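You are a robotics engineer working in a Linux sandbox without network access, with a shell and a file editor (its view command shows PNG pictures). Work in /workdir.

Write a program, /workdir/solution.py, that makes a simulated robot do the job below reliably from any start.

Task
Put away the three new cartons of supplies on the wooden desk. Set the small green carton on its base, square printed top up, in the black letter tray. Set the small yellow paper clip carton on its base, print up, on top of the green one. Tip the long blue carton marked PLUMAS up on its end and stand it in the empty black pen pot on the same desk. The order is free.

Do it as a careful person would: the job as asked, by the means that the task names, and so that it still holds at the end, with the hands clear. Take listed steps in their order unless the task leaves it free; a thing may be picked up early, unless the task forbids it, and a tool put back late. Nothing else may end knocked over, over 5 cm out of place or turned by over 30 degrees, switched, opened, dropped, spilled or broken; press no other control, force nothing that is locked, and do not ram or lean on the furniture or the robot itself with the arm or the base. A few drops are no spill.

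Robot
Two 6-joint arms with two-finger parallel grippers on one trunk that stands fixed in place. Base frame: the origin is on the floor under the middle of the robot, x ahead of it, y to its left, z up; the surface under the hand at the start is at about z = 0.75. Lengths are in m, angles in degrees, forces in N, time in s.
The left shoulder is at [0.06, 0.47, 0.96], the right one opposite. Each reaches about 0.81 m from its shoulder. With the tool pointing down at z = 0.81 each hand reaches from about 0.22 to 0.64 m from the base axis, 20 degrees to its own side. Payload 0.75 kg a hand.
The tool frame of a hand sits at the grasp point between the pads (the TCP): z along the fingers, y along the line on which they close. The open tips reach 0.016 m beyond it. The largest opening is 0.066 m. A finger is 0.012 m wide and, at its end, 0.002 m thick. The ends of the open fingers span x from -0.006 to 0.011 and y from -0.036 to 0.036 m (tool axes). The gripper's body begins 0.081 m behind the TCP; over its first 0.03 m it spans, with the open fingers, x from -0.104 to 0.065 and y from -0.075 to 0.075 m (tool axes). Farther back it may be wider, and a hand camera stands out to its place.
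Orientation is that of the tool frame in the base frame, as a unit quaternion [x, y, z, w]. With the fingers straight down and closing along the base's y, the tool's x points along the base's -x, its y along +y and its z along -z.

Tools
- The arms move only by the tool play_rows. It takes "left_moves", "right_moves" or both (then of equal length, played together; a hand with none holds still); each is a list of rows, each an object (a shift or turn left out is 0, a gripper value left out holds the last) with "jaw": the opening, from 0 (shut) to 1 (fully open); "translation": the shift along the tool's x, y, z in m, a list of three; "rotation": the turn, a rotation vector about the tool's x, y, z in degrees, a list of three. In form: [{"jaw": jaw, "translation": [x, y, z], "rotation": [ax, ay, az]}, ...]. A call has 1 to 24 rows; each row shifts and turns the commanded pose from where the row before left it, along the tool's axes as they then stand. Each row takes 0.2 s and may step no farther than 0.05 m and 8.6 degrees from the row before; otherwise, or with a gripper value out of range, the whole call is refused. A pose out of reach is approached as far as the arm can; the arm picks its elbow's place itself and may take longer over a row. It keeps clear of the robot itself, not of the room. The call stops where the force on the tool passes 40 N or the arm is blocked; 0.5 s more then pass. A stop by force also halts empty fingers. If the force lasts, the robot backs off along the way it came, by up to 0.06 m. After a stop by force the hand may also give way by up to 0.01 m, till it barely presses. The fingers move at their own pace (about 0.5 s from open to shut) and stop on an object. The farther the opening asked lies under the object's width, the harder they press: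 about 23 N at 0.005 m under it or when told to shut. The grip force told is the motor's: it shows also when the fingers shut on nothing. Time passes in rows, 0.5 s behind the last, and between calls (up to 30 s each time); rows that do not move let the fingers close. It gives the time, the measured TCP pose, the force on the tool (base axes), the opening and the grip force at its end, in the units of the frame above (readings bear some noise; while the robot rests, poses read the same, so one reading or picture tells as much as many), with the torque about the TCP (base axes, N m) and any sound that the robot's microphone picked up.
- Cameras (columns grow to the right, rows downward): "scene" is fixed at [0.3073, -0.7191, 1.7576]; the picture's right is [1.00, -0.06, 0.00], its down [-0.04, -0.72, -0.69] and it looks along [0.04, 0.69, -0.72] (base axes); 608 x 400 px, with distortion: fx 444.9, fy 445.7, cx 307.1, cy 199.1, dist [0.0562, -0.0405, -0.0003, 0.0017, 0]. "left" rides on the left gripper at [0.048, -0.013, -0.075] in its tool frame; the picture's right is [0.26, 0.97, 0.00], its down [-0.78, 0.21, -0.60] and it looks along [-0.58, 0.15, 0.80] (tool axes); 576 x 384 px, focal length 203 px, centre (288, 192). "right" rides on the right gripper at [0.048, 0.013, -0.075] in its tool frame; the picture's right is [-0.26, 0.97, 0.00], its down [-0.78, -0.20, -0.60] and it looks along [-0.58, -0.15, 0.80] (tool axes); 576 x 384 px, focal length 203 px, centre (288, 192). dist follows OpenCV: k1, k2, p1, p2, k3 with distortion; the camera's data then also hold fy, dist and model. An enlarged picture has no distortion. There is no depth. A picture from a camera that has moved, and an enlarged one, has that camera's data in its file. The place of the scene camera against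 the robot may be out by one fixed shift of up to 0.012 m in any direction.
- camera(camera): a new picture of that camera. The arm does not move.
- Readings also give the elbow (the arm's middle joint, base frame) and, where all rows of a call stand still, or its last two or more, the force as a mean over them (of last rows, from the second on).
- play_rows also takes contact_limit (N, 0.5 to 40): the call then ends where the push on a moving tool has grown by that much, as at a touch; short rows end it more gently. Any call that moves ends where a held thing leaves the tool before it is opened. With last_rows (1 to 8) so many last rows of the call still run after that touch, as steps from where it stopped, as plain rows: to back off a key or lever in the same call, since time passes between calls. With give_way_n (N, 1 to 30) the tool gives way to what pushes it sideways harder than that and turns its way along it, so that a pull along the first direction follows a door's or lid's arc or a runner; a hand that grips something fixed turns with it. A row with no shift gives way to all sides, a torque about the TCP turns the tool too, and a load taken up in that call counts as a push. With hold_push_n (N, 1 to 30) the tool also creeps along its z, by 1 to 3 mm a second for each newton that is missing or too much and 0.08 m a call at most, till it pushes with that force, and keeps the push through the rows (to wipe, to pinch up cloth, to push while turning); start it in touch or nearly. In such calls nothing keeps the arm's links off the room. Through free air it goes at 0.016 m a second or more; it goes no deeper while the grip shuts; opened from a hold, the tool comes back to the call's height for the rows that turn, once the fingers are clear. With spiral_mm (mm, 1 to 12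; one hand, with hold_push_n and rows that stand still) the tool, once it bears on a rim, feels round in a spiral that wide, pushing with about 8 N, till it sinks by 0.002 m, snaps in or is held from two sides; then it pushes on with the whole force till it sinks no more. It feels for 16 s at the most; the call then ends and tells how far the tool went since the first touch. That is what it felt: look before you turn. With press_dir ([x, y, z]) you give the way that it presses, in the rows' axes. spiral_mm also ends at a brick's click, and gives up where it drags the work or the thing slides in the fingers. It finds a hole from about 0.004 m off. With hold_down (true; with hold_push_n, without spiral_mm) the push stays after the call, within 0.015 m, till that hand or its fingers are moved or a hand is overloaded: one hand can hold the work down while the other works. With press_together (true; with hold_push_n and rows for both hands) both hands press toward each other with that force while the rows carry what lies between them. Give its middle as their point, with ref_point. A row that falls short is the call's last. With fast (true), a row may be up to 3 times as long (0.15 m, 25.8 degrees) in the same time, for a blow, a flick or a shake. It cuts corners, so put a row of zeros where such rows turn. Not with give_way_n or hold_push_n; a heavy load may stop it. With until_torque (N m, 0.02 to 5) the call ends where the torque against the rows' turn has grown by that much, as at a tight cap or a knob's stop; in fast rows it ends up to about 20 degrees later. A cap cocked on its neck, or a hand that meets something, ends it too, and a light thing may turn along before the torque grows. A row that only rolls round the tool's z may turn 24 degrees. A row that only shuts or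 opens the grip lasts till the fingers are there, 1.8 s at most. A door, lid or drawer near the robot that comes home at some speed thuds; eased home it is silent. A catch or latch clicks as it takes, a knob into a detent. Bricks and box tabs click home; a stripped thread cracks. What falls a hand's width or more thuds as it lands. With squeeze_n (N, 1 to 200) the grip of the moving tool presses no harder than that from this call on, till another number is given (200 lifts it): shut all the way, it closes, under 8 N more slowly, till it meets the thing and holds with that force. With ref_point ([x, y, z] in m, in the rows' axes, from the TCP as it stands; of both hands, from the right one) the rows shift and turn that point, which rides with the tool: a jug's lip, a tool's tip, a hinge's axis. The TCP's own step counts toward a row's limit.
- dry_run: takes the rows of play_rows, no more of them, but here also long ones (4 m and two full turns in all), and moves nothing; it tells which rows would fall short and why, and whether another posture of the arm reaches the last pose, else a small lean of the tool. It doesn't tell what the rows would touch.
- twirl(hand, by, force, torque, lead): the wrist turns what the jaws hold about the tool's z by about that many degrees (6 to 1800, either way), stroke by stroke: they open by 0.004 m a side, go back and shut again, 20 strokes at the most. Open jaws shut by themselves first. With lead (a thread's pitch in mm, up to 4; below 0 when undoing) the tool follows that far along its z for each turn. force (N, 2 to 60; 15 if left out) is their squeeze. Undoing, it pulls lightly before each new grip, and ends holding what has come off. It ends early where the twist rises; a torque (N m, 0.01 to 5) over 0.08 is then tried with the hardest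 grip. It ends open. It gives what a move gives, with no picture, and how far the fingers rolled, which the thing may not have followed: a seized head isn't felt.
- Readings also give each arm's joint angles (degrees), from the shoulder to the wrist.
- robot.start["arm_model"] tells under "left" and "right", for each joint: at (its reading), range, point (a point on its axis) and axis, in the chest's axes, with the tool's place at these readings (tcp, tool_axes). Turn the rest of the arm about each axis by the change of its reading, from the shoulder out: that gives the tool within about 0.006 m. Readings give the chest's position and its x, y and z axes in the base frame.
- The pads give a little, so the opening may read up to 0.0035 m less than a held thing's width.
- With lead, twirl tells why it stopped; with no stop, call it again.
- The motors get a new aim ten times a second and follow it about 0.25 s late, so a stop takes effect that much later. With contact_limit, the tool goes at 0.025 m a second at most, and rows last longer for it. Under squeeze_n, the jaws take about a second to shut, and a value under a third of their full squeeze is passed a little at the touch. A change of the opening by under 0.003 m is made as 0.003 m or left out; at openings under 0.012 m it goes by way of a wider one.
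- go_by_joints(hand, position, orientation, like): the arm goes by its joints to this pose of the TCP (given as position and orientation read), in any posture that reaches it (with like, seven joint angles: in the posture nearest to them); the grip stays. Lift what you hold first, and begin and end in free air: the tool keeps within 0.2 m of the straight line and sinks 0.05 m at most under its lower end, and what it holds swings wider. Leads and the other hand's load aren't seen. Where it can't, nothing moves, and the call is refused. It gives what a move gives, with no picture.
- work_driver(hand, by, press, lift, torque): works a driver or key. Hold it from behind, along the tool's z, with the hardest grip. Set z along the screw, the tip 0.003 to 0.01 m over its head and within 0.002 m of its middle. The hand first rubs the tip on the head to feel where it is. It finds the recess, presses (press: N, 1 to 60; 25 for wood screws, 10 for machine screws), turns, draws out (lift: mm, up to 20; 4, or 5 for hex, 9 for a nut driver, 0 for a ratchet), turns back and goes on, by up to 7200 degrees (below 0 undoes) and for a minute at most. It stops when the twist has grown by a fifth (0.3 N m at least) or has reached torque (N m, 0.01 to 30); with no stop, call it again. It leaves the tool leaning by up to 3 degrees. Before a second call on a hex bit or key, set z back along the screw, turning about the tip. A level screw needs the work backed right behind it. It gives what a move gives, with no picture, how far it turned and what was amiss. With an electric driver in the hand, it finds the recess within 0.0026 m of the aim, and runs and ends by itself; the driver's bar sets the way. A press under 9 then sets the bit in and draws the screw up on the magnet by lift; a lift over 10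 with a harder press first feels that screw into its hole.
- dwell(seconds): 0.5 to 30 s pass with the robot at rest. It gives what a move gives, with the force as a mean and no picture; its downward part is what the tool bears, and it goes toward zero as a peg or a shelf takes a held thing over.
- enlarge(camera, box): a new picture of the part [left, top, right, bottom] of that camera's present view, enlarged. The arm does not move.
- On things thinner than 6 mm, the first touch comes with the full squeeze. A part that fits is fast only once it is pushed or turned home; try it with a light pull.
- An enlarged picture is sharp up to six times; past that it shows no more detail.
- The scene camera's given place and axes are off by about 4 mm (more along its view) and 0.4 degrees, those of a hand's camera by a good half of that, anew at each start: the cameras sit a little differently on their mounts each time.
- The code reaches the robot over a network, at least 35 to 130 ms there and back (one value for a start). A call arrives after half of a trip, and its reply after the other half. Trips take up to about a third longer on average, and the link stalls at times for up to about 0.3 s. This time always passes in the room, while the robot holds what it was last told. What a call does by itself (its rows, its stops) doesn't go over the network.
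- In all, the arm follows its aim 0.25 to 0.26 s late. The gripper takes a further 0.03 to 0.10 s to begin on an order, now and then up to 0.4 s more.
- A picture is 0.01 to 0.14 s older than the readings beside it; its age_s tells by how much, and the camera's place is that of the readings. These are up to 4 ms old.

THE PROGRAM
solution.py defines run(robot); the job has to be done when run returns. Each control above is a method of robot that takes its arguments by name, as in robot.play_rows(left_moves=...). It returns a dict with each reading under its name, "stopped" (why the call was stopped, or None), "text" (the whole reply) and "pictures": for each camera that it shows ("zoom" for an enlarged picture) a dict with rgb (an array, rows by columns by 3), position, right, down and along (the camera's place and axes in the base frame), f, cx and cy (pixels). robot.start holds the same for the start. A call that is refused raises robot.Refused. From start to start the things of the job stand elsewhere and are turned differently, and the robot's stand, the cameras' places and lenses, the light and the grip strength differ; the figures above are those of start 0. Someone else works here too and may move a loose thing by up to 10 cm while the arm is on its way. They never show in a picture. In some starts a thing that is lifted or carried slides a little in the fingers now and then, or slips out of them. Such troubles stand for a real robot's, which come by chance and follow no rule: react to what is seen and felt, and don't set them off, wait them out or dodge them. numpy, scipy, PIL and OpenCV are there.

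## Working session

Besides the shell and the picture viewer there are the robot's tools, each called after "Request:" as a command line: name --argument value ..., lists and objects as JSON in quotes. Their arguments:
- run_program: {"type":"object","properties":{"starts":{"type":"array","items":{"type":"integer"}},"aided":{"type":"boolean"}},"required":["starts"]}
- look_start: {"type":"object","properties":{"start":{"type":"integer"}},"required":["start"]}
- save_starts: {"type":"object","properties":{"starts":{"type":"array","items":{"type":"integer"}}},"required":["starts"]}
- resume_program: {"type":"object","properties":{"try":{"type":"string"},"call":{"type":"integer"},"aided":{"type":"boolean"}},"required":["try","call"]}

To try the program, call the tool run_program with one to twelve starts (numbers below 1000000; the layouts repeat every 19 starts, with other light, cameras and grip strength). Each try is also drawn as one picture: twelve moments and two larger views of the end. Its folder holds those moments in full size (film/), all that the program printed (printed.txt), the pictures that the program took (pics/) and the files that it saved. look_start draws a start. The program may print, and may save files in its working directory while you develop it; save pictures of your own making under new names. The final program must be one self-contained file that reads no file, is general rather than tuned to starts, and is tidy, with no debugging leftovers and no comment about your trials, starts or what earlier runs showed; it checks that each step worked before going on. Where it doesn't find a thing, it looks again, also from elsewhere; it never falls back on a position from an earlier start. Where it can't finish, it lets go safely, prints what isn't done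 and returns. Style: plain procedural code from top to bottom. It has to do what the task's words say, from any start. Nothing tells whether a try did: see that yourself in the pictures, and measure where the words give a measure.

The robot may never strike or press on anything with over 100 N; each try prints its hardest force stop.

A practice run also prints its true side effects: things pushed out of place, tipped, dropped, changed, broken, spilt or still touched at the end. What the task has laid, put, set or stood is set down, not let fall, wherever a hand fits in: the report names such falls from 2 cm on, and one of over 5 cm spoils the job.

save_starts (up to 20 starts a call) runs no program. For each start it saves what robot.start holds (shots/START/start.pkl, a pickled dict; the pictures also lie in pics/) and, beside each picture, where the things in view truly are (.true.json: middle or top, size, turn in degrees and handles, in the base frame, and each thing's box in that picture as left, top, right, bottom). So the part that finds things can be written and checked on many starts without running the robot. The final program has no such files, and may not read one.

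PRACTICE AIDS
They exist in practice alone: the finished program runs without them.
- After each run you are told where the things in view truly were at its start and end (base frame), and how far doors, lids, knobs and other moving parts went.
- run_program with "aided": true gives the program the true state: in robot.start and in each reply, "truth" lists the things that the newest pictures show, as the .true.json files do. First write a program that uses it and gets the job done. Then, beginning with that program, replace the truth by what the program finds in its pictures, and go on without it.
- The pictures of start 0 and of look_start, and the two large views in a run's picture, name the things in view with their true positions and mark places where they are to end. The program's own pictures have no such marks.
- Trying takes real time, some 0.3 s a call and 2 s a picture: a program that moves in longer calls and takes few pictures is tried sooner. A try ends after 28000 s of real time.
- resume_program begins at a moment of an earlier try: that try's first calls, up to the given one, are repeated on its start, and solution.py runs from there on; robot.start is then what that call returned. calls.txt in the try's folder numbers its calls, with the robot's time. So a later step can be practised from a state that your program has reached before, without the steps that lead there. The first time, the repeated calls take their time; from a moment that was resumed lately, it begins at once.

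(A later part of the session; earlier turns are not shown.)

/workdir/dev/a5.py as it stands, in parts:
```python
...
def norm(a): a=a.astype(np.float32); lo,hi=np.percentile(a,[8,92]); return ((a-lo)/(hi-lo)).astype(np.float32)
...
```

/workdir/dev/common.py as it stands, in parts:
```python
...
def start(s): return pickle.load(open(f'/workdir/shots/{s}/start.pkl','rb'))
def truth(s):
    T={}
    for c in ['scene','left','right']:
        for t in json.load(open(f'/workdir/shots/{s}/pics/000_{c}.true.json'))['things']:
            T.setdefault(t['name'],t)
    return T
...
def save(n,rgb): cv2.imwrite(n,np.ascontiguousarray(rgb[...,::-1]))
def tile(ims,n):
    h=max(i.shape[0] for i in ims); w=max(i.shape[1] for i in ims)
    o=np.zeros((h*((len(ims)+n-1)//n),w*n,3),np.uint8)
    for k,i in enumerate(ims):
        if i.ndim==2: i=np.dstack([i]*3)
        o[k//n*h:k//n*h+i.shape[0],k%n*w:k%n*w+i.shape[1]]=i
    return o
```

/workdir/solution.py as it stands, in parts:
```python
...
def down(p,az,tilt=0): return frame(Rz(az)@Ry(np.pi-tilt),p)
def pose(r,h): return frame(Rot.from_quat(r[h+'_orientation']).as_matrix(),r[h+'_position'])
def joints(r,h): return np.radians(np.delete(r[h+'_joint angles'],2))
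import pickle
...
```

```bash
cd /workdir/dev; cat > p0_head.py <<'E'
"""Put away three cartons: green into the letter tray, yellow onto green, blue upright into the pen pot.

Poses are 4 x 4 matrices in the base frame, lengths are in metres and angles in radians.
A carton's frame sits in its middle, with x along the lettering and z out of its printed top.
"""
import itertools

import cv2
import numpy as np
from scipy import ndimage
from scipy.optimize import least_squares
from scipy.spatial.transform import Rotation

# The things of the job.
DESK = 0.75
FLOOR = DESK + 0.004
SIZE = {"green": np.array([0.06, 0.06, 0.04]),
        "yellow": np.array([0.07, 0.048, 0.026]),
        "blue": np.array([0.155, 0.055, 0.024])}
TRAY = np.array([0.255, 0.345, 0.065])
POT_RADIUS, POT_HEIGHT, RIM = 0.04, 0.098, 0.004
COLOUR = {"green": (125, 175, 0.25), "yellow": (46, 66, 0.52), "blue": (195, 230, 0.33)}  # hues, least saturation

# Each face of a carton: its normal, its print's right and down, and which of the prints it bears.
FACES = [(np.array(normal), np.array(right), np.array(down), kind) for normal, right, down, kind in [
    ((0, 0, 1), (1, 0, 0), (0, -1, 0), 0),
    ((0, -1, 0), (1, 0, 0), (0, 0, -1), 1), ((0, 1, 0), (-1, 0, 0), (0, 0, -1), 1),
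    ((1, 0, 0), (0, 1, 0), (0, 0, -1), 2), ((-1, 0, 0), (0, -1, 0), (0, 0, -1), 2)]]
CORNERS = np.array(list(itertools.product((-0.5, 0.5), repeat=3)))

#PRINTS#

# The robot.
SIDE = {"left": 1, "right": -1}
SHOULDER = {hand: np.array([0.06, 0.47 * side, 0.96]) for hand, side in SIDE.items()}
UPPER_ARM, FOREARM, HAND, ELBOW_BEND = 0.3059, 0.3, 0.2, np.radians(11.31)
LOWEST = np.radians([-175, -104, 2, -175, -105, -175])
HIGHEST = np.radians([175, 70, 178, 175, 126, 175])
PLATE_MIDDLE, PLATE_SIZE = np.array([-0.04, 0.0, 0.813]), np.array([0.44, 1.22, 0.04])
OPENING = 0.066
PAD = np.array([0.004, 0.0, 0.011])  # midway between the spots where the fingertips bear
SQUEEZE = 12

# The outline of the right hand's open fingertips as its camera sees it; the left one is its mirror image.
TIP_OUTLINES = np.array([
    [(0.0166, -0.033, -0.008), (0.0091, -0.033, 0.0167), (-0.0011, -0.033, 0.0166), (-0.0089, -0.033, -0.02)],
    [(-0.0041, 0.033, -0.02), (-0.0011, 0.033, 0.0166), (0.0091, 0.033, 0.0167), (0.0181, 0.033, -0.008)]])
# Corners that enclose one finger, with y counted outward from its tip.
FINGER = np.array([(x, y, z) for xs, ys, z in [((-0.003, 0.011), (-0.001, 0.002), 0.018),
                                               ((-0.026, 0.029), (0.007, 0.027), -0.046),
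                                               ((-0.022, 0.02), (0.008, 0.026), -0.072)] for x in xs for y in ys])
# Balls that enclose the open right gripper: x, y, z, radius, and how much closer than the rest each may come.
HAND_BALLS = np.array(
    [(x, y * side, z, radius, leeway) for side in (1, -1) for x, y, z, radius, leeway in [
        (0.004, 0.035, 0.011, 0.005, 0.018), (0.003, 0.038, -0.003, 0.008, 0.012), (0.002, 0.043, -0.02, 0.013, 0.008),
        (0.012, 0.05, -0.045, 0.015, 0.004), (-0.014, 0.05, -0.045, 0.015, 0.004), (0, 0.05, -0.066, 0.018, 0),
        (-0.002, 0.058, -0.087, 0.023, 0), (-0.002, 0.025, -0.087, 0.023, 0), (-0.093, 0.008, -0.115, 0.025, 0)]]
    + [(0.051, 0.013, -0.084, 0.016, 0), (-0.06, 0, -0.122, 0.024, 0), (-0.013, 0, -0.112, 0.032, 0),
       (-0.005, 0, -0.155, 0.036, 0), (0, 0, -0.2, 0.042, 0)])
ARM_RADIUS = 0.035

# The grid on which the room's obstacles are mapped.
CELL = 0.0125
GRID_START, GRID_SHAPE = np.array([-0.5, -1.1, DESK + 0.025]), (130, 184, 44)

# What the program has learnt so far; run() fills it.
known = {}

E
cat > p1_geo.py <<'E'

# ---------------------------------------------------------------- poses and kinematics

def shift(offset):
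    offset = np.asarray(offset, float)
    pose = np.tile(np.eye(4), offset.shape[:-1] + (1, 1))
    pose[..., :3, 3] = offset
    return pose


def lifted(pose, height):
    return shift([0, 0, height]) @ pose


def turn(axis, angle):
    pose = np.tile(np.eye(4), np.shape(angle) + (1, 1))
    i, j = (axis + 1) % 3, (axis + 2) % 3
    pose[..., i, i] = pose[..., j, j] = np.cos(angle)
    pose[..., j, i] = np.sin(angle)
    pose[..., i, j] = -np.sin(angle)
    return pose


def frame(axes, origin=(0, 0, 0)):
    pose = shift(origin)
    pose[:3, :3] = axes
    return pose


def apply(pose, points):
    return points @ pose[:3, :3].T + pose[:3, 3]


def rotation_between(first, second):
    """The turn from one pose to another as a rotation vector in base axes."""
    return Rotation.from_matrix(second[:3, :3] @ first[:3, :3].T).as_rotvec()


def apart(first, second):
    """Distance and angle between two poses."""
    return np.linalg.norm(first[:3, 3] - second[:3, 3]), np.linalg.norm(rotation_between(first, second))


def nudged(pose, rotation, offset):
    """The pose turned about its own origin and shifted, both in base axes."""
    return frame(Rotation.from_rotvec(rotation).as_matrix() @ pose[:3, :3], pose[:3, 3] + offset)


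def pointing_down(heading, tilt):
    """The tool with its fingers down, then tilted toward a heading."""
    return turn(2, heading) @ turn(1, np.pi - tilt)


def heading_from(hand, point):
    return np.arctan2(point[1] - SHOULDER[hand][1], point[0] - SHOULDER[hand][0])


def arm_frames(hand, joints):
    """Elbow, wrist and tool for one or many postures, in the robot's own frame."""
    q, sign = np.moveaxis(joints, -1, 0), -SIDE[hand]
    elbow = shift(SHOULDER[hand]) @ turn(2, sign * q[0]) @ turn(1, q[1] + ELBOW_BEND) @ shift([0, 0, UPPER_ARM])
    wrist = elbow @ turn(1, q[2] - ELBOW_BEND) @ shift([0, 0, FOREARM])
    tool = wrist @ turn(2, sign * q[3]) @ turn(1, q[4]) @ turn(2, sign * q[5]) @ shift([0, 0, HAND])
    return elbow, wrist, tool


def postures_for(hand, poses):
    """Both wrist solutions for one or many tool poses; NaN where the pose is out of reach."""
    poses, sign = np.linalg.inv(known["stand"]) @ poses, -SIDE[hand]
    x, y, z = np.moveaxis(poses[..., :3, 3] - HAND * poses[..., :3, 2] - SHOULDER[hand], -1, 0)
    cosine = (x * x + y * y + z * z - UPPER_ARM ** 2 - FOREARM ** 2) / (2 * UPPER_ARM * FOREARM)
    bend, heading = np.arccos(np.where(abs(cosine) < 1, cosine, np.nan)), np.arctan2(y, x)
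    lean = np.arctan2(np.hypot(x, y), z) - np.arctan2(FOREARM * np.sin(bend), UPPER_ARM + FOREARM * cosine)
    wrist = turn(1, -lean - bend) @ turn(2, -heading) @ poses
    return np.stack([np.stack([sign * heading, lean - ELBOW_BEND, bend + ELBOW_BEND,
                               sign * np.arctan2(flip * wrist[..., 1, 2], flip * wrist[..., 0, 2]),
                               flip * np.arccos(np.clip(wrist[..., 2, 2], -1, 1)),
                               sign * np.arctan2(flip * wrist[..., 2, 1], -flip * wrist[..., 2, 0])], -1)
                     for flip in (1, -1)], -2)


def read_joints(hand, reading):
    return np.radians(np.delete(reading[hand + "_joint angles"], 2))


def read_pose(hand, reading):
    return frame(Rotation.from_quat(reading[hand + "_orientation"]).as_matrix(), reading[hand + "_position"])


def true_pose(hand, reading, offsets):
    """Where the tool is if the joints stand that far from their readings."""
    as_read, as_is = arm_frames(hand, read_joints(hand, reading) + np.outer([0, 1], offsets))[2]
    return known["stand"] @ read_pose(hand, reading) @ np.linalg.inv(as_read) @ as_is


def tool_pose(hand):
    return true_pose(hand, known["reading"], known["offsets"][hand])


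def posture(hand):
    return read_joints(hand, known["reading"]) + known["offsets"][hand]


def arm_balls(hand, joints):
    """Middles of the balls that enclose the gripper, the forearm and the upper arm, and the tool's pose."""
    elbow, wrist, tool = (known["stand"] @ part for part in arm_frames(hand, joints))
    balls = HAND_BALLS[:, :3] * [1, -SIDE[hand], 1]
    gripper = balls @ np.swapaxes(tool[..., :3, :3], -1, -2) + tool[..., None, :3, 3]
    elbow, wrist, along = elbow[..., None, :3, 3], wrist[..., None, :3, 3], np.linspace(0, 0.84, 7)[:, None]
    links = [elbow + along * (wrist - elbow), elbow + along * (SHOULDER[hand] - elbow)]
    return np.concatenate([gripper] + links, -2), tool


BALL_RADII = np.r_[HAND_BALLS[:, 3], [ARM_RADIUS] * 14]
BALL_LEEWAY = np.r_[HAND_BALLS[:, 4], [0] * 14]

E
cat > p2_pic.py <<'E'

# ---------------------------------------------------------------- pictures

def eye_of(picture):
    return frame(np.column_stack([picture["right"], picture["down"], picture["along"]]), picture["position"])


def placed(view):
    """The view with its camera where the latest calibration puts it."""
    hand = view["camera"]
    if hand == "scene":
        return dict(view, eye=shift(known["scene_shift"]) @ eye_of(view))
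    return dict(view, eye=true_pose(hand, view["reading"], known["offsets"][hand]) @ known["mount"][hand])


def project(view, points):
    """Pixel column and row of points; points behind the camera land far outside the picture."""
    local = (points - view["eye"][:3, 3]) @ view["eye"][:3, :3]
    x, y = (local[..., i] / np.maximum(local[..., 2], 1e-3) for i in (0, 1))
    if view.get("dist") is not None:
        k1, k2, p1, p2, k3 = view["dist"]
        r = np.minimum(x * x + y * y, 1.5)
        gain = 1 + r * (k1 + r * (k2 + r * k3))
        x, y = (x * gain + 2 * p1 * x * y + p2 * (r + 2 * x * x), y * gain + 2 * p2 * x * y + p1 * (r + 2 * y * y))
    pixels = np.stack([view["f"] * x + view["cx"], view.get("fy", view["f"]) * y + view["cy"]], -1) - 0.5
    return np.clip(pixels, -2e4, 2e4)


def at_height(view, pixel, height):
    """The point at a given height that a pixel shows."""
    ray = view["eye"][:3, :3] @ [(pixel[0] - view["cx"]) / view["f"], (pixel[1] - view["cy"]) / view["f"], 1]
    return view["eye"][:3, 3] + ray * (height - view["eye"][2, 3]) / min(ray[2], -1e-3)


def pixels_per_metre(view, point):
    return view["f"] / max((point - view["eye"][:3, 3]) @ view["eye"][:3, 2], 0.02)


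def sample(image, pixels):
    """The image at a two-dimensional array of pixels, zero outside it."""
    return cv2.remap(image.astype(np.float32, copy=False), pixels.astype(np.float32), None, cv2.INTER_LINEAR)


def blur(image, sigma):
    return cv2.GaussianBlur(image.astype(np.float32), (0, 0), float(np.clip(sigma, 0.4, 25)))


def disc(radius):
    return cv2.getStructuringElement(cv2.MORPH_ELLIPSE, (2 * int(radius) + 1,) * 2)


def paint_out(mask, view, corners):
    cv2.fillConvexPoly(mask, cv2.convexHull(np.round(project(view, corners)).astype(np.int32)), 0)


def unblocked(view):
    """1 where the picture shows the room, 0 where the robot is in the way."""
    mask, reading = np.ones(view["rgb"].shape[:2], np.uint8), view["reading"]
    for hand in SIDE:
        if hand == view["camera"]:
            tool = view["eye"] @ np.linalg.inv(known["mount"][hand])
            for side in (1, -1):
                paint_out(mask, view, apply(tool, (FINGER + [0, reading[hand + "_width"] / 2, 0]) * [1, side, 1]))
            continue
        middles = arm_balls(hand, read_joints(hand, reading) + known["offsets"][hand])[0]
        for middle, radius in zip(np.vstack([middles, SHOULDER[hand], SHOULDER[hand] - [0, 0, 0.07]]),
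                                  np.r_[BALL_RADII + 0.015, 0.08, 0.09]):
            if (middle - view["eye"][:3, 3]) @ view["eye"][:3, 2] > 0.1:
                centre = np.round(project(view, middle)).astype(int).tolist()
                cv2.circle(mask, centre, int(radius * pixels_per_metre(view, middle)), 0, -1)
    return mask


def take_view(robot, camera, around=None):
    """A new picture of a camera; enlarged about some points, if they are given."""
    view = placed(dict(known["lens"][camera], camera=camera, reading=known["reading"]))
    if around is None:
        picture = robot.camera(camera=camera)["pictures"][camera]
    else:
        full = np.array(view["rgb"].shape[1::-1])
        pixels = np.clip(project(view, around), 0, full)
        half = full / 2 * np.clip((np.ptp(pixels, axis=0) / full).max(), 1 / 6, 0.95)
        middle = np.clip((pixels.min(0) + pixels.max(0)) / 2, half, full - half)
        box = np.round(np.r_[middle - half, middle + half]).astype(int).tolist()
        picture = robot.enlarge(camera=camera, box=box)["pictures"]["zoom"]
    view = placed(dict(picture, camera=camera, reading=known["reading"]))
    view["open"] = unblocked(view)
    return view


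def hide(view, name, pose):
    """The view without the part that a carton covers."""
    mask = view["open"].copy()
    paint_out(mask, view, apply(pose, CORNERS * (SIZE[name] + 0.003)))
    return dict(view, open=mask)


def hue_saturation_value(view):
    return np.moveaxis(cv2.cvtColor(blur(view["rgb"], 0.6) / 255, cv2.COLOR_RGB2HSV), -1, 0)


def wood_and_dark(view):
    """Masks of the bare desk and of the dark things, which are all that stands tall on or over it."""
    hue, saturation, value = hue_saturation_value(view)
    wood = (hue > 24) & (hue < 48) & (saturation > 0.24) & (saturation < 0.68) & (value > 0.33)
    printed = (hue > 46) & (hue < 235) & (saturation > 0.33) & (value > 0.33)
    return wood, ~(wood | printed | (value > 0.58))


# ---------------------------------------------------------------- calibration

def calibrate_mount(hand, views):
    """Shift the hand's camera so that the fingertips lie where its pictures show them."""
    brightest = blur(np.max([view["rgb"].max(2) for view in views], 0), 0.7)
    outlines, along = TIP_OUTLINES * [1, -SIDE[hand], 1], np.linspace(0.15, 0.9, 12)[:, None, None, None]
    points = (outlines[:, :-1] + along * np.diff(outlines, axis=1)).reshape(12, 6, 3)
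    view, moved = dict(views[0], eye=known["mount"][hand]), np.zeros(3)
    for reach in (16, 8, 4, 3):
        pixels = project(view, points - moved)
        run = pixels[-1] - pixels[0]
        outward = run[:, ::-1] * [-SIDE[hand], SIDE[hand]] / np.linalg.norm(run, axis=1, keepdims=True)
        pixels, outward = pixels.reshape(-1, 2), np.tile(outward, (12, 1))
        steps = np.arange(-reach, reach, 0.25)
        profiles = sample(brightest, pixels[:, None] + steps[:, None] * outward[:, None])
        rises = profiles[:, 4:] - profiles[:, :-4]
        edges, clear = pixels + steps[rises.argmax(1) + 2, None] * outward, rises.max(1) > 12

        def misses(offset):
            across = ((project(view, points.reshape(-1, 3) - offset) - edges) * outward).sum(1)
            return np.r_[across[clear], offset / 0.01]

        moved = least_squares(misses, moved, loss="cauchy", x_scale=0.001).x
    known["mount"][hand] = shift(moved) @ known["mount"][hand]


def resting(name, pose, surface=DESK):
    """The pose set down flat on the face that is lowest."""
    axis = np.argmax(abs(pose[2, :3]))
    level = Rotation.align_vectors([[0, 0, np.sign(pose[2, axis])]], [pose[:3, axis]])[0].as_rotvec()
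    return nudged(pose, level, [0, 0, surface + SIZE[name][axis] / 2 - pose[2, 3]])


def calibrate_joints(hand):
    """Find the joint offsets that make the cartons seen by this hand lie flat, turned as the scene camera saw them."""
    def misses(offsets):
        rows = [offsets / np.radians([0.7, 0.6, 0.7, 1.5, 1.5, 3.5])]
        for reading, in_tool, expected, turn_known in known["sightings"][hand]:
            seen = true_pose(hand, reading, offsets) @ in_tool
            rows += [np.degrees(rotation_between(seen, expected)) * [1.5, 1.5, 1.5 * turn_known],
                     [(seen[2, 3] - expected[2, 3]) / 0.0015]]
        return np.concatenate(rows)

    rough = least_squares(misses, known["offsets"][hand], loss="soft_l1", f_scale=2, x_scale=0.01).x
    known["offsets"][hand] = least_squares(misses, rough, loss="cauchy", f_scale=3, x_scale=0.01).x

E
cat > p3_find.py <<'E'

# ---------------------------------------------------------------- finding the cartons

def face_grid(name, face, step, margin=0):
    """Points that cover a face, and a margin of so many steps round it, in the rows and columns of its print."""
    normal, right, down, _ = face
    across = []
    for length in (abs(right) @ SIZE[name], abs(down) @ SIZE[name]):
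        count = round(length / step)
        across.append((np.arange(-margin, count + margin) + 0.5) * length / count - length / 2)
    u, v = np.meshgrid(*across)
    return normal * SIZE[name] / 2 + u[..., None] * right + v[..., None] * down


def print_of(name, face, shape):
    fine = cv2.resize(PRINTS[name][face[3]], None, fx=4, fy=4, interpolation=cv2.INTER_CUBIC)
    return cv2.resize(fine, shape[::-1], interpolation=cv2.INTER_AREA)


def compare_face(view, layers, name, face, pose, step):
    """Picture against print on one face: differences, their change with the pose, weight and likeness."""
    eye, points = view["eye"], apply(pose, face_grid(name, face, step))
    sight = eye[:3, 3] - points.mean((0, 1))
    facing = sight @ pose[:3, :3] @ face[0] / np.linalg.norm(sight)
    if facing < 0.15:
        return None
    seen = sample(layers, project(view, points))
    usable = seen[..., 3] > 0.99
    if step < 0.002:
        usable[[0, -1]] = usable[:, [0, -1]] = False
    if usable.sum() < max(12, 0.15 * usable.size):
        return None
    local = (points - eye[:3, 3]) @ eye[:3, :3]
    depth = np.maximum(local[..., 2:], 1e-3)
    slope = np.dstack([seen[..., 1:3], -(seen[..., 1:3] * local[..., :2] / depth).sum(2)])
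    slope = slope * view["f"] / depth @ eye[:3, :3].T
    stack = np.dstack([seen[..., 0], print_of(name, face, usable.shape), np.cross(points - pose[:3, 3], slope), slope,
                       np.ones(usable.shape)]) * usable[..., None]
    stack = cv2.GaussianBlur(stack, (0, 0), 1.0, borderType=cv2.BORDER_CONSTANT)[usable]
    stack, shading = stack[:, :-1] / stack[:, -1:], np.column_stack([stack[:, 0] * 0 + 1, *np.nonzero(usable)])
    stack -= shading @ np.linalg.lstsq(shading, stack, rcond=None)[0]
    light, ink, change = stack[:, 0], stack[:, 1], stack[:, 2:]
    light_size, ink_size = np.linalg.norm(light) + 1e-6, np.linalg.norm(ink) + 1e-6
    change = (change - np.outer(ink, ink @ change) / ink_size ** 2) * ink_size / light_size
    return light * ink_size / light_size - ink, change, facing, light @ ink / light_size / ink_size


def fit_carton(view, name, pose, steps=(0.006, 0.004, 0.0025, 0.0015)):
    """Move the pose till the carton's prints match the picture. Gives the pose and a likeness of up to 1."""
    surface, likeness = pose[2, 3] - abs(pose[2, :3]) @ SIZE[name] / 2, 0
    for step in steps:
        red = blur(view["rgb"][..., 0], 0.4 * step * pixels_per_metre(view, pose[:3, 3]))
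        layers = np.dstack([red, *np.gradient(red)[::-1], view["open"]]).astype(np.float32)
        for _ in range(7):
            faces = [found for face in FACES if (found := compare_face(view, layers, name, face, pose, step))]
            if not faces:
                return pose, 0
            normal, right_side = np.diag([50.0] * 3 + [4000.0] * 3), np.zeros(6)
            for differences, change, facing, _ in faces:
                weighted = change.T * 100 * facing ** 2 / (1 + (differences / 0.15) ** 2)
                normal, right_side = normal + weighted @ change, right_side - weighted @ differences
            correction = np.linalg.solve(normal, right_side)
            pose = nudged(pose, correction[:3], correction[3:])
            areas = np.array([len(differences) * facing * step ** 2 for differences, _, facing, _ in faces])
            likeness = areas @ [face[3] for face in faces] / max(areas.sum(), 4e-4)
            if abs(correction[3:]).max() < 0.03 * step and abs(correction[:3]).max() < step:
                break
    if view["camera"] == "scene":
        # From afar the distance is uncertain, so the carton is slid along the line of sight onto its surface.
        flat, sight = resting(name, pose, surface), pose[:3, 3] - view["eye"][:3, 3]
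        pose = frame(flat[:3, :3], pose[:3, 3] + sight * (flat[2, 3] - pose[2, 3]) / sight[2])
    return pose, likeness


def match_face(view, name, face, poses, reach):
    """Slide a face's print over the picture in that face's plane, for each pose. Gives the best poses first."""
    step, found = 0.003, []
    margin = int(reach / step)
    red = blur(view["rgb"][..., 0], 0.9 * step * pixels_per_metre(view, poses[0][:3, 3]))
    grid = face_grid(name, face, step, margin)
    ink = blur(print_of(name, face, face_grid(name, face, step).shape[:2]), 0.9)
    for pose in poses:
        scores = cv2.matchTemplate(sample(red, project(view, apply(pose, grid))), ink, cv2.TM_CCOEFF_NORMED)
        _, score, _, (column, row) = cv2.minMaxLoc(scores)
        found.append((score, pose @ shift(grid[row, column] - grid[margin, margin])))
    return sorted(found, key=lambda entry: -entry[0])


def best_fit(view, name, poses):
    rough = max((fit_carton(view, name, pose, (0.006, 0.004)) for pose in poses), key=lambda entry: entry[1])
    pose, likeness = fit_carton(view, name, rough[0], (0.0025, 0.0015))
    return pose if likeness > 0.8 else None


def refind_carton(view, name, pose, reach=0.03):
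    """The carton close to a pose that it had, or None."""
    face = max(FACES, key=lambda face: pose[2, :3] @ face[0])
    turned = [nudged(pose, [0, 0, angle], 0) for angle in np.radians([-8, 0, 8])]
    return best_fit(view, name, [pose] + [guess for _, guess in match_face(view, name, face, turned, reach)[:2]])


def search_carton(view, name, point, surface):
    """The carton near a point, turned any way and lying on any face, or None."""
    for faces in (FACES[:1], FACES[1:]):
        guesses = []
        for face in faces:
            normal, right, down, _ = face
            middle = [point[0], point[1], surface + abs(normal) @ SIZE[name] / 2]
            poses = shift(middle) @ turn(2, np.radians(np.arange(0, 360, 8))) @ frame([right, -down, normal])
            guesses += [guess for _, guess in match_face(view, name, face, poses, 0.3 * SIZE[name][0] + 0.015)[:3]]
        pose = best_fit(view, name, guesses)
        if pose is not None:
            return pose
    return None


def within_reach(point):
    return min(np.linalg.norm(point[:2] - SHOULDER[hand][:2]) for hand in SIDE) < 0.95


def colour_spots(view, name):
    """Where on the desk patches of the carton's colour lie, the likeliest first."""
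    hue, saturation, value = hue_saturation_value(view)
    low, high, least = COLOUR[name]
    mask = ((hue > low) & (hue < high) & (saturation > least) & (value > 0.25)) * view["open"]
    wood, spots = wood_and_dark(view)[0], []
    count, labels = cv2.connectedComponents(cv2.dilate(mask, disc(3)))
    for label in range(1, count):
        rows, columns = np.nonzero((labels == label) * mask)
        point = at_height(view, (columns.mean(), rows.mean()), DESK + SIZE[name][2] * 0.7)
        share = len(rows) / pixels_per_metre(view, point) ** 2 / (SIZE[name][0] * SIZE[name][1])
        if len(rows) >= 6 and 0.02 < share < 3 and within_reach(point):
            ring = cv2.dilate((labels == label).astype(np.uint8), disc(4)) > (labels == label)
            spots.append((abs(np.log(share / 0.55)) - 2 * wood[ring].mean(), point))
    return [point for _, point in sorted(spots, key=lambda entry: entry[0])]


# ---------------------------------------------------------------- finding the tray and the pot

def desk_cells(step, height):
    """A grid over all that the arms can reach, at one height."""
    ends = GRID_START + CELL * np.array(GRID_SHAPE)
    x, y = np.meshgrid(np.arange(GRID_START[0], ends[0], step), np.arange(GRID_START[1], ends[1], step), indexing="ij")
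    return np.dstack([x, y, np.full(x.shape, height)])


def behind_plate(view, points):
    """Which points lie under the robot's plate or are hidden by it."""
    eye, top = view["eye"][:3, 3], PLATE_MIDDLE[2] + PLATE_SIZE[2] / 2
    through = points + (eye - points) * (top - points[..., 2:]) / (eye[2] - points[..., 2:])
    return np.logical_or(*[(abs(spot - PLATE_MIDDLE)[..., :2] < PLATE_SIZE[:2] / 2 + 0.02).all(-1)
                           for spot in (points, through)])


def find_tray(views, near=None):
    """The tray as the rectangle of its size that is dark from foot to rim and has bright desk round it, or None."""
    step, votes, looks = 0.005, 0, 0
    for view in views:
        dark = cv2.morphologyEx(wood_and_dark(view)[1].astype(np.uint8), cv2.MORPH_CLOSE, disc(2))
        layers, levels = np.dstack([dark * view["open"], (1 - dark) * view["open"]]), []
        for height in (DESK, DESK + 0.7 * TRAY[2]):
            cells = desk_cells(step, height)
            levels.append(sample(layers, project(view, cells)) * ~behind_plate(view, cells)[..., None])
        solid, bare = np.minimum(*levels)[..., 0], np.maximum(*levels)[..., 1]
        votes, looks = votes + solid - 2 * bare, looks + solid + 2 * bare
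    evidence = (votes / np.maximum(looks, 1)).astype(np.float32)
    cells = desk_cells(step, DESK + TRAY[2] / 2)
    allowed = np.ones(evidence.shape, bool) if near is None else np.linalg.norm(cells - near[:3, 3], axis=2) < 0.14
    allowed &= np.min([np.linalg.norm(cells - SHOULDER[hand], axis=2) for hand in SIDE], 0) < 0.95
    x, y = np.meshgrid(*[np.arange(-52, 53) * step] * 2, indexing="ij")
    best, best_score = None, 0.45
    for angle in np.radians(np.arange(0, 180, 3)):
        beyond = np.maximum(abs(x * np.cos(angle) + y * np.sin(angle)) - TRAY[0] / 2,
                            abs(y * np.cos(angle) - x * np.sin(angle)) - TRAY[1] / 2)
        inside, around = beyond < 0, (beyond > 0) & (beyond < 0.03)
        pattern = 0.6 * inside / inside.sum() - 0.4 * around / around.sum()
        scores = cv2.filter2D(evidence, -1, pattern, borderType=cv2.BORDER_CONSTANT) * allowed
        if scores.max() > best_score:
            best, best_score = shift(cells.reshape(-1, 3)[scores.argmax()]) @ turn(2, angle), scores.max()
    return best


def ring_contrast(view, middle, reach, step):
    """How clearly the pot's dark rim shows against both its sides, for a grid of places round a middle."""
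    count, radius = int(reach / step), POT_RADIUS - RIM / 2
    half = count + int((radius + 2 * RIM) / step) + 1
    x, y = np.meshgrid(*[np.arange(-half, half + 1) * step] * 2, indexing="ij")
    cells = np.dstack([x + middle[0], y + middle[1], np.full(x.shape, DESK + POT_HEIGHT - RIM / 2)])
    light = np.log(blur(view["rgb"].max(2), 0.4 * step * pixels_per_metre(view, cells[half, half])) + 25)
    seen = sample(np.dstack([light, view["open"]]), project(view, cells))
    light, usable = seen[..., 0], seen[..., 1] > 0.99
    total = shown = 0
    for angle in np.linspace(0, 2 * np.pi, 72, endpoint=False):
        spots = [half - count + np.round((radius + out) / step * np.array([np.cos(angle), np.sin(angle)])).astype(int)
                 for out in (-1.2 * RIM, 0, 1.2 * RIM)]
        inner, on, outer = [np.s_[i:i + 2 * count + 1, j:j + 2 * count + 1] for i, j in spots]
        visible = usable[inner] & usable[on] & usable[outer]
        sides = np.clip(light[inner] - light[on], -0.7, 0.7) + np.clip(light[outer] - light[on], -0.7, 0.7)
        total, shown = total + sides * visible, shown + visible
    inside = np.s_[half - count:half + count + 1]
    return total / np.maximum(shown, 36), cells[inside, inside]


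def fit_pot(view, near, reach):
    """The middle of the pot's foot near a point, or None."""
    for step in (0.0015, 0.0005):
        scores, cells = ring_contrast(view, near, reach, step)
        scores = blur(scores, 0.0006 / step)
        near, reach = cells.reshape(-1, 3)[scores.argmax()], 0.004
    return np.array([near[0], near[1], DESK]) if scores.max() > 0.33 else None


def pot_spots(view):
    """Places on the desk where a dark foot lies under a dark ring, the likeliest first."""
    scores, cells = ring_contrast(view, GRID_START + CELL * np.array(GRID_SHAPE) / 2, 1.1, 0.003)
    cells[..., 2] = DESK
    dark = sample(wood_and_dark(view)[1] * view["open"], project(view, cells))
    scores = blur(scores, 0.7) * cv2.filter2D(dark, -1, disc(10) / disc(10).sum()) * ~behind_plate(view, cells)
    peaks = (scores == ndimage.maximum_filter(scores, 21)) & (scores > 0.08)
    return [point for point in cells[peaks][np.argsort(-scores[peaks])] if within_reach(point)]

E
cat > build.py <<'E'
import pickle,sys,numpy as np,cv2,glob
TEX=pickle.load(open('/workdir/dev/prints.pkl','rb'))
SZ={'green':(60,60,40),'yellow':(70,48,26),'blue':(155,55,24)}; RAMP='.,:-=+*%#@'
def art(t,w,h):
    a=cv2.resize(t,(round(w/2),round(h/2)),interpolation=cv2.INTER_AREA); return [''.join(RAMP[v] for v in r) for r in np.clip(np.round(a*9),0,9).astype(int)]
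out='# How light the prints are in red light, in cells of about 2 mm: the top, a long side and a short side.\nSHADES = "%s"\nPRINT_ART = {\n'%RAMP
for n,(l,w,h) in SZ.items():
    parts=[art(TEX[n][0],l,w),art(TEX[n][1],l,h),art(TEX[n][2],w,h)]
    out+='    "%s": """\n'%n+'\n\n'.join('\n'.join('        '+r for r in p) for p in parts)+'""",\n'
out+='''}
PRINTS = {name: [np.array([[SHADES.index(mark) / 9 for mark in row] for row in face.split()], np.float32)
                 for face in art.split("\\n\\n")] for name, art in PRINT_ART.items()}'''
src=''.join(open(f).read() for f in sorted(glob.glob('/workdir/dev/p[0-9]_*.py'))).replace('#PRINTS#',out).rstrip()+'\n'
open('/workdir/dev/sol.py','w').write(src)
if len(sys.argv)>1:
    if sys.argv[1]!='final': src+=''.join(open('/workdir/dev/'+f).read() for f in sys.argv[1:])
    open('/workdir/solution.py','w').write(src)
E
python3 - <<'E'
import pickle
T,_=pickle.load(open('tex.pkl','rb')); pickle.dump({'green':T['eyelet box'],'yellow':T['paper clip box'],'blue':T['pen box']},open('prints.pkl','wb'))
E
python3 build.py
cat > off.py <<'E'
import common as C, sol as S, numpy as np, cv2, pickle, glob, json, time
from sol import *
NAME={'green':'eyelet box','yellow':'paper clip box','blue':'pen box'}
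np.set_printoptions(precision=3,suppress=True,linewidth=170)
def init(st):
    A=np.array(st['chest axes']).T
    known.update(reading=st,stand=frame(A,st['chest position']-A@[0,0,.96]),offsets={h:np.zeros(6) for h in SIDE},scene_shift=np.zeros(3),lens=st['pictures'],
      mount={h:np.linalg.inv(read_pose(h,st))@eye_of(st['pictures'][h]) for h in SIDE})
def mk(p,cam,reading):
    v=placed(dict(p,camera=cam,reading=reading)); v['open']=unblocked(v); return v
def tpose(t): return shift(t['centre'])@turn(2,np.radians(t['yaw']))
def drawbox(im,v,T,size,col=(255,0,0)):
    uv=project(v,apply(T,CORNERS*size))
    for i in range(8):
        for j in range(i):
            if abs(CORNERS[i]-CORNERS[j]).sum()==1: cv2.line(im,np.round(uv[i]).astype(int).tolist(),np.round(uv[j]).astype(int).tolist(),col,1)
def drawpot(im,v,c,col=(255,0,0)):
    a=np.linspace(0,6.283,40)
    for z in (0,POT_HEIGHT): cv2.polylines(im,[np.round(project(v,np.c_[c[0]+.04*np.cos(a),c[1]+.04*np.sin(a),0*a+DESK+z])).astype(np.int32)],True,col,1)
E
cat > t1.py <<'E'
from off import *
ims=[]
for s in range(19):
    st=C.start(s); init(st); tr=C.truth(s); v=mk(st['pictures']['scene'],'scene',st); t0=time.time(); o=f'{s:2d} '
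    for n in SIZE:
        sp=colour_spots(v,n); d=[np.linalg.norm(p[:2]-tr[NAME[n]]['centre'][:2]) for p in sp]; k=[i for i,x in enumerate(d) if x<.07]; o+=f'{n[0]} {k[0] if k else "-"}/{len(sp)}  '
    sp=pot_spots(v); k=[i for i,p in enumerate(sp) if np.linalg.norm(p[:2]-tr['pen pot']['centre'][:2])<.04]; o+=f'pot {k[0] if k else "-"}/{len(sp)} '
    T=find_tray([v]); 
    if T is not None: o+=f"tray {(T[:2,3]-tr['letter tray']['centre'][:2])} {(np.degrees(np.arctan2(T[1,0],T[0,0]))-tr['letter tray']['yaw']+90)%180-90:.0f}"
    print(o,round(time.time()-t0,1))
    if s in (0,8,16,10):
        for cam in ('scene','left'):
            v=mk(st['pictures'][cam],cam,st); w,d=wood_and_dark(v); im=v['rgb'].copy(); im[d]=im[d]//2+np.array([0,0,127],np.uint8); im[w]=im[w]//2+np.array([0,127,0],np.uint8); im[v['open']==0,0]=200
            drawbox(im,v,shift(PLATE_MIDDLE),PLATE_SIZE,(255,255,0)); ims.append(im)
C.save('../m.png',cv2.resize(C.tile(ims,4),None,fx=.8,fy=.8,interpolation=cv2.INTER_AREA))
E
python3 t1.py
```

```text
 0 g 0/1  y 0/1  b -/1  pot 0/13 tray [0.021 0.032] -8 0.5
 1 g 0/1  y 1/3  b 0/1  pot 0/14 tray [0.017 0.015] 1 0.5
 2 g 0/1  y 0/2  b 0/1  pot 3/10 tray [0.01  0.036] 0 0.5
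 3 g 0/1  y 0/1  b 0/1  pot 3/13 tray [0.01  0.018] 2 0.5
 4 g 0/1  y 0/1  b 0/1  pot 1/12 tray [ 0.007 -0.029] 0 0.5
 5 g 0/1  y 0/1  b 0/2  pot 0/11 tray [0.005 0.014] -1 0.5
 6 g 0/1  y 0/1  b 0/1  pot 0/8  0.5
 7 g 0/1  y 0/1  b 0/1  pot 0/21 tray [-0.001  0.007] 1 0.5
 8 g 0/1  y 0/1  b 0/1  pot 0/7 tray [ 0.017 -0.012] 2 0.5
 9 g -/0  y 0/1  b 0/1  pot 0/7 tray [ 0.017 -0.01 ] -2 0.5
10 g -/0  y 0/1  b 0/1  pot 2/12 tray [ 0.028 -0.024] 3 0.5
11 g 0/1  y 0/1  b 0/1  pot 0/7 tray [ 0.002 -0.03 ] 0 0.5
12 g -/0  y 0/1  b 0/2  pot 0/11 tray [-0.033  0.005] -2 0.5
13 g 0/1  y 0/1  b 0/1  pot 0/10 tray [ 0.012 -0.011] 1 0.4
14 g 0/1  y 0/1  b 0/1  pot 0/15 tray [0.024 0.039] -2 0.5
15 g 0/1  y 0/1  b 0/1  pot 2/13  0.5
16 g 0/1  y 0/1  b 0/1  pot 0/9 tray [ 0.32  -0.168] 79 0.5
17 g 0/1  y 0/1  b 0/1  pot 0/9 tray [0.044 0.002] 1 0.5
18 g 0/1  y 0/1  b 0/1  pot 0/14 tray [ 0.043 -0.011] -6 0.5
```

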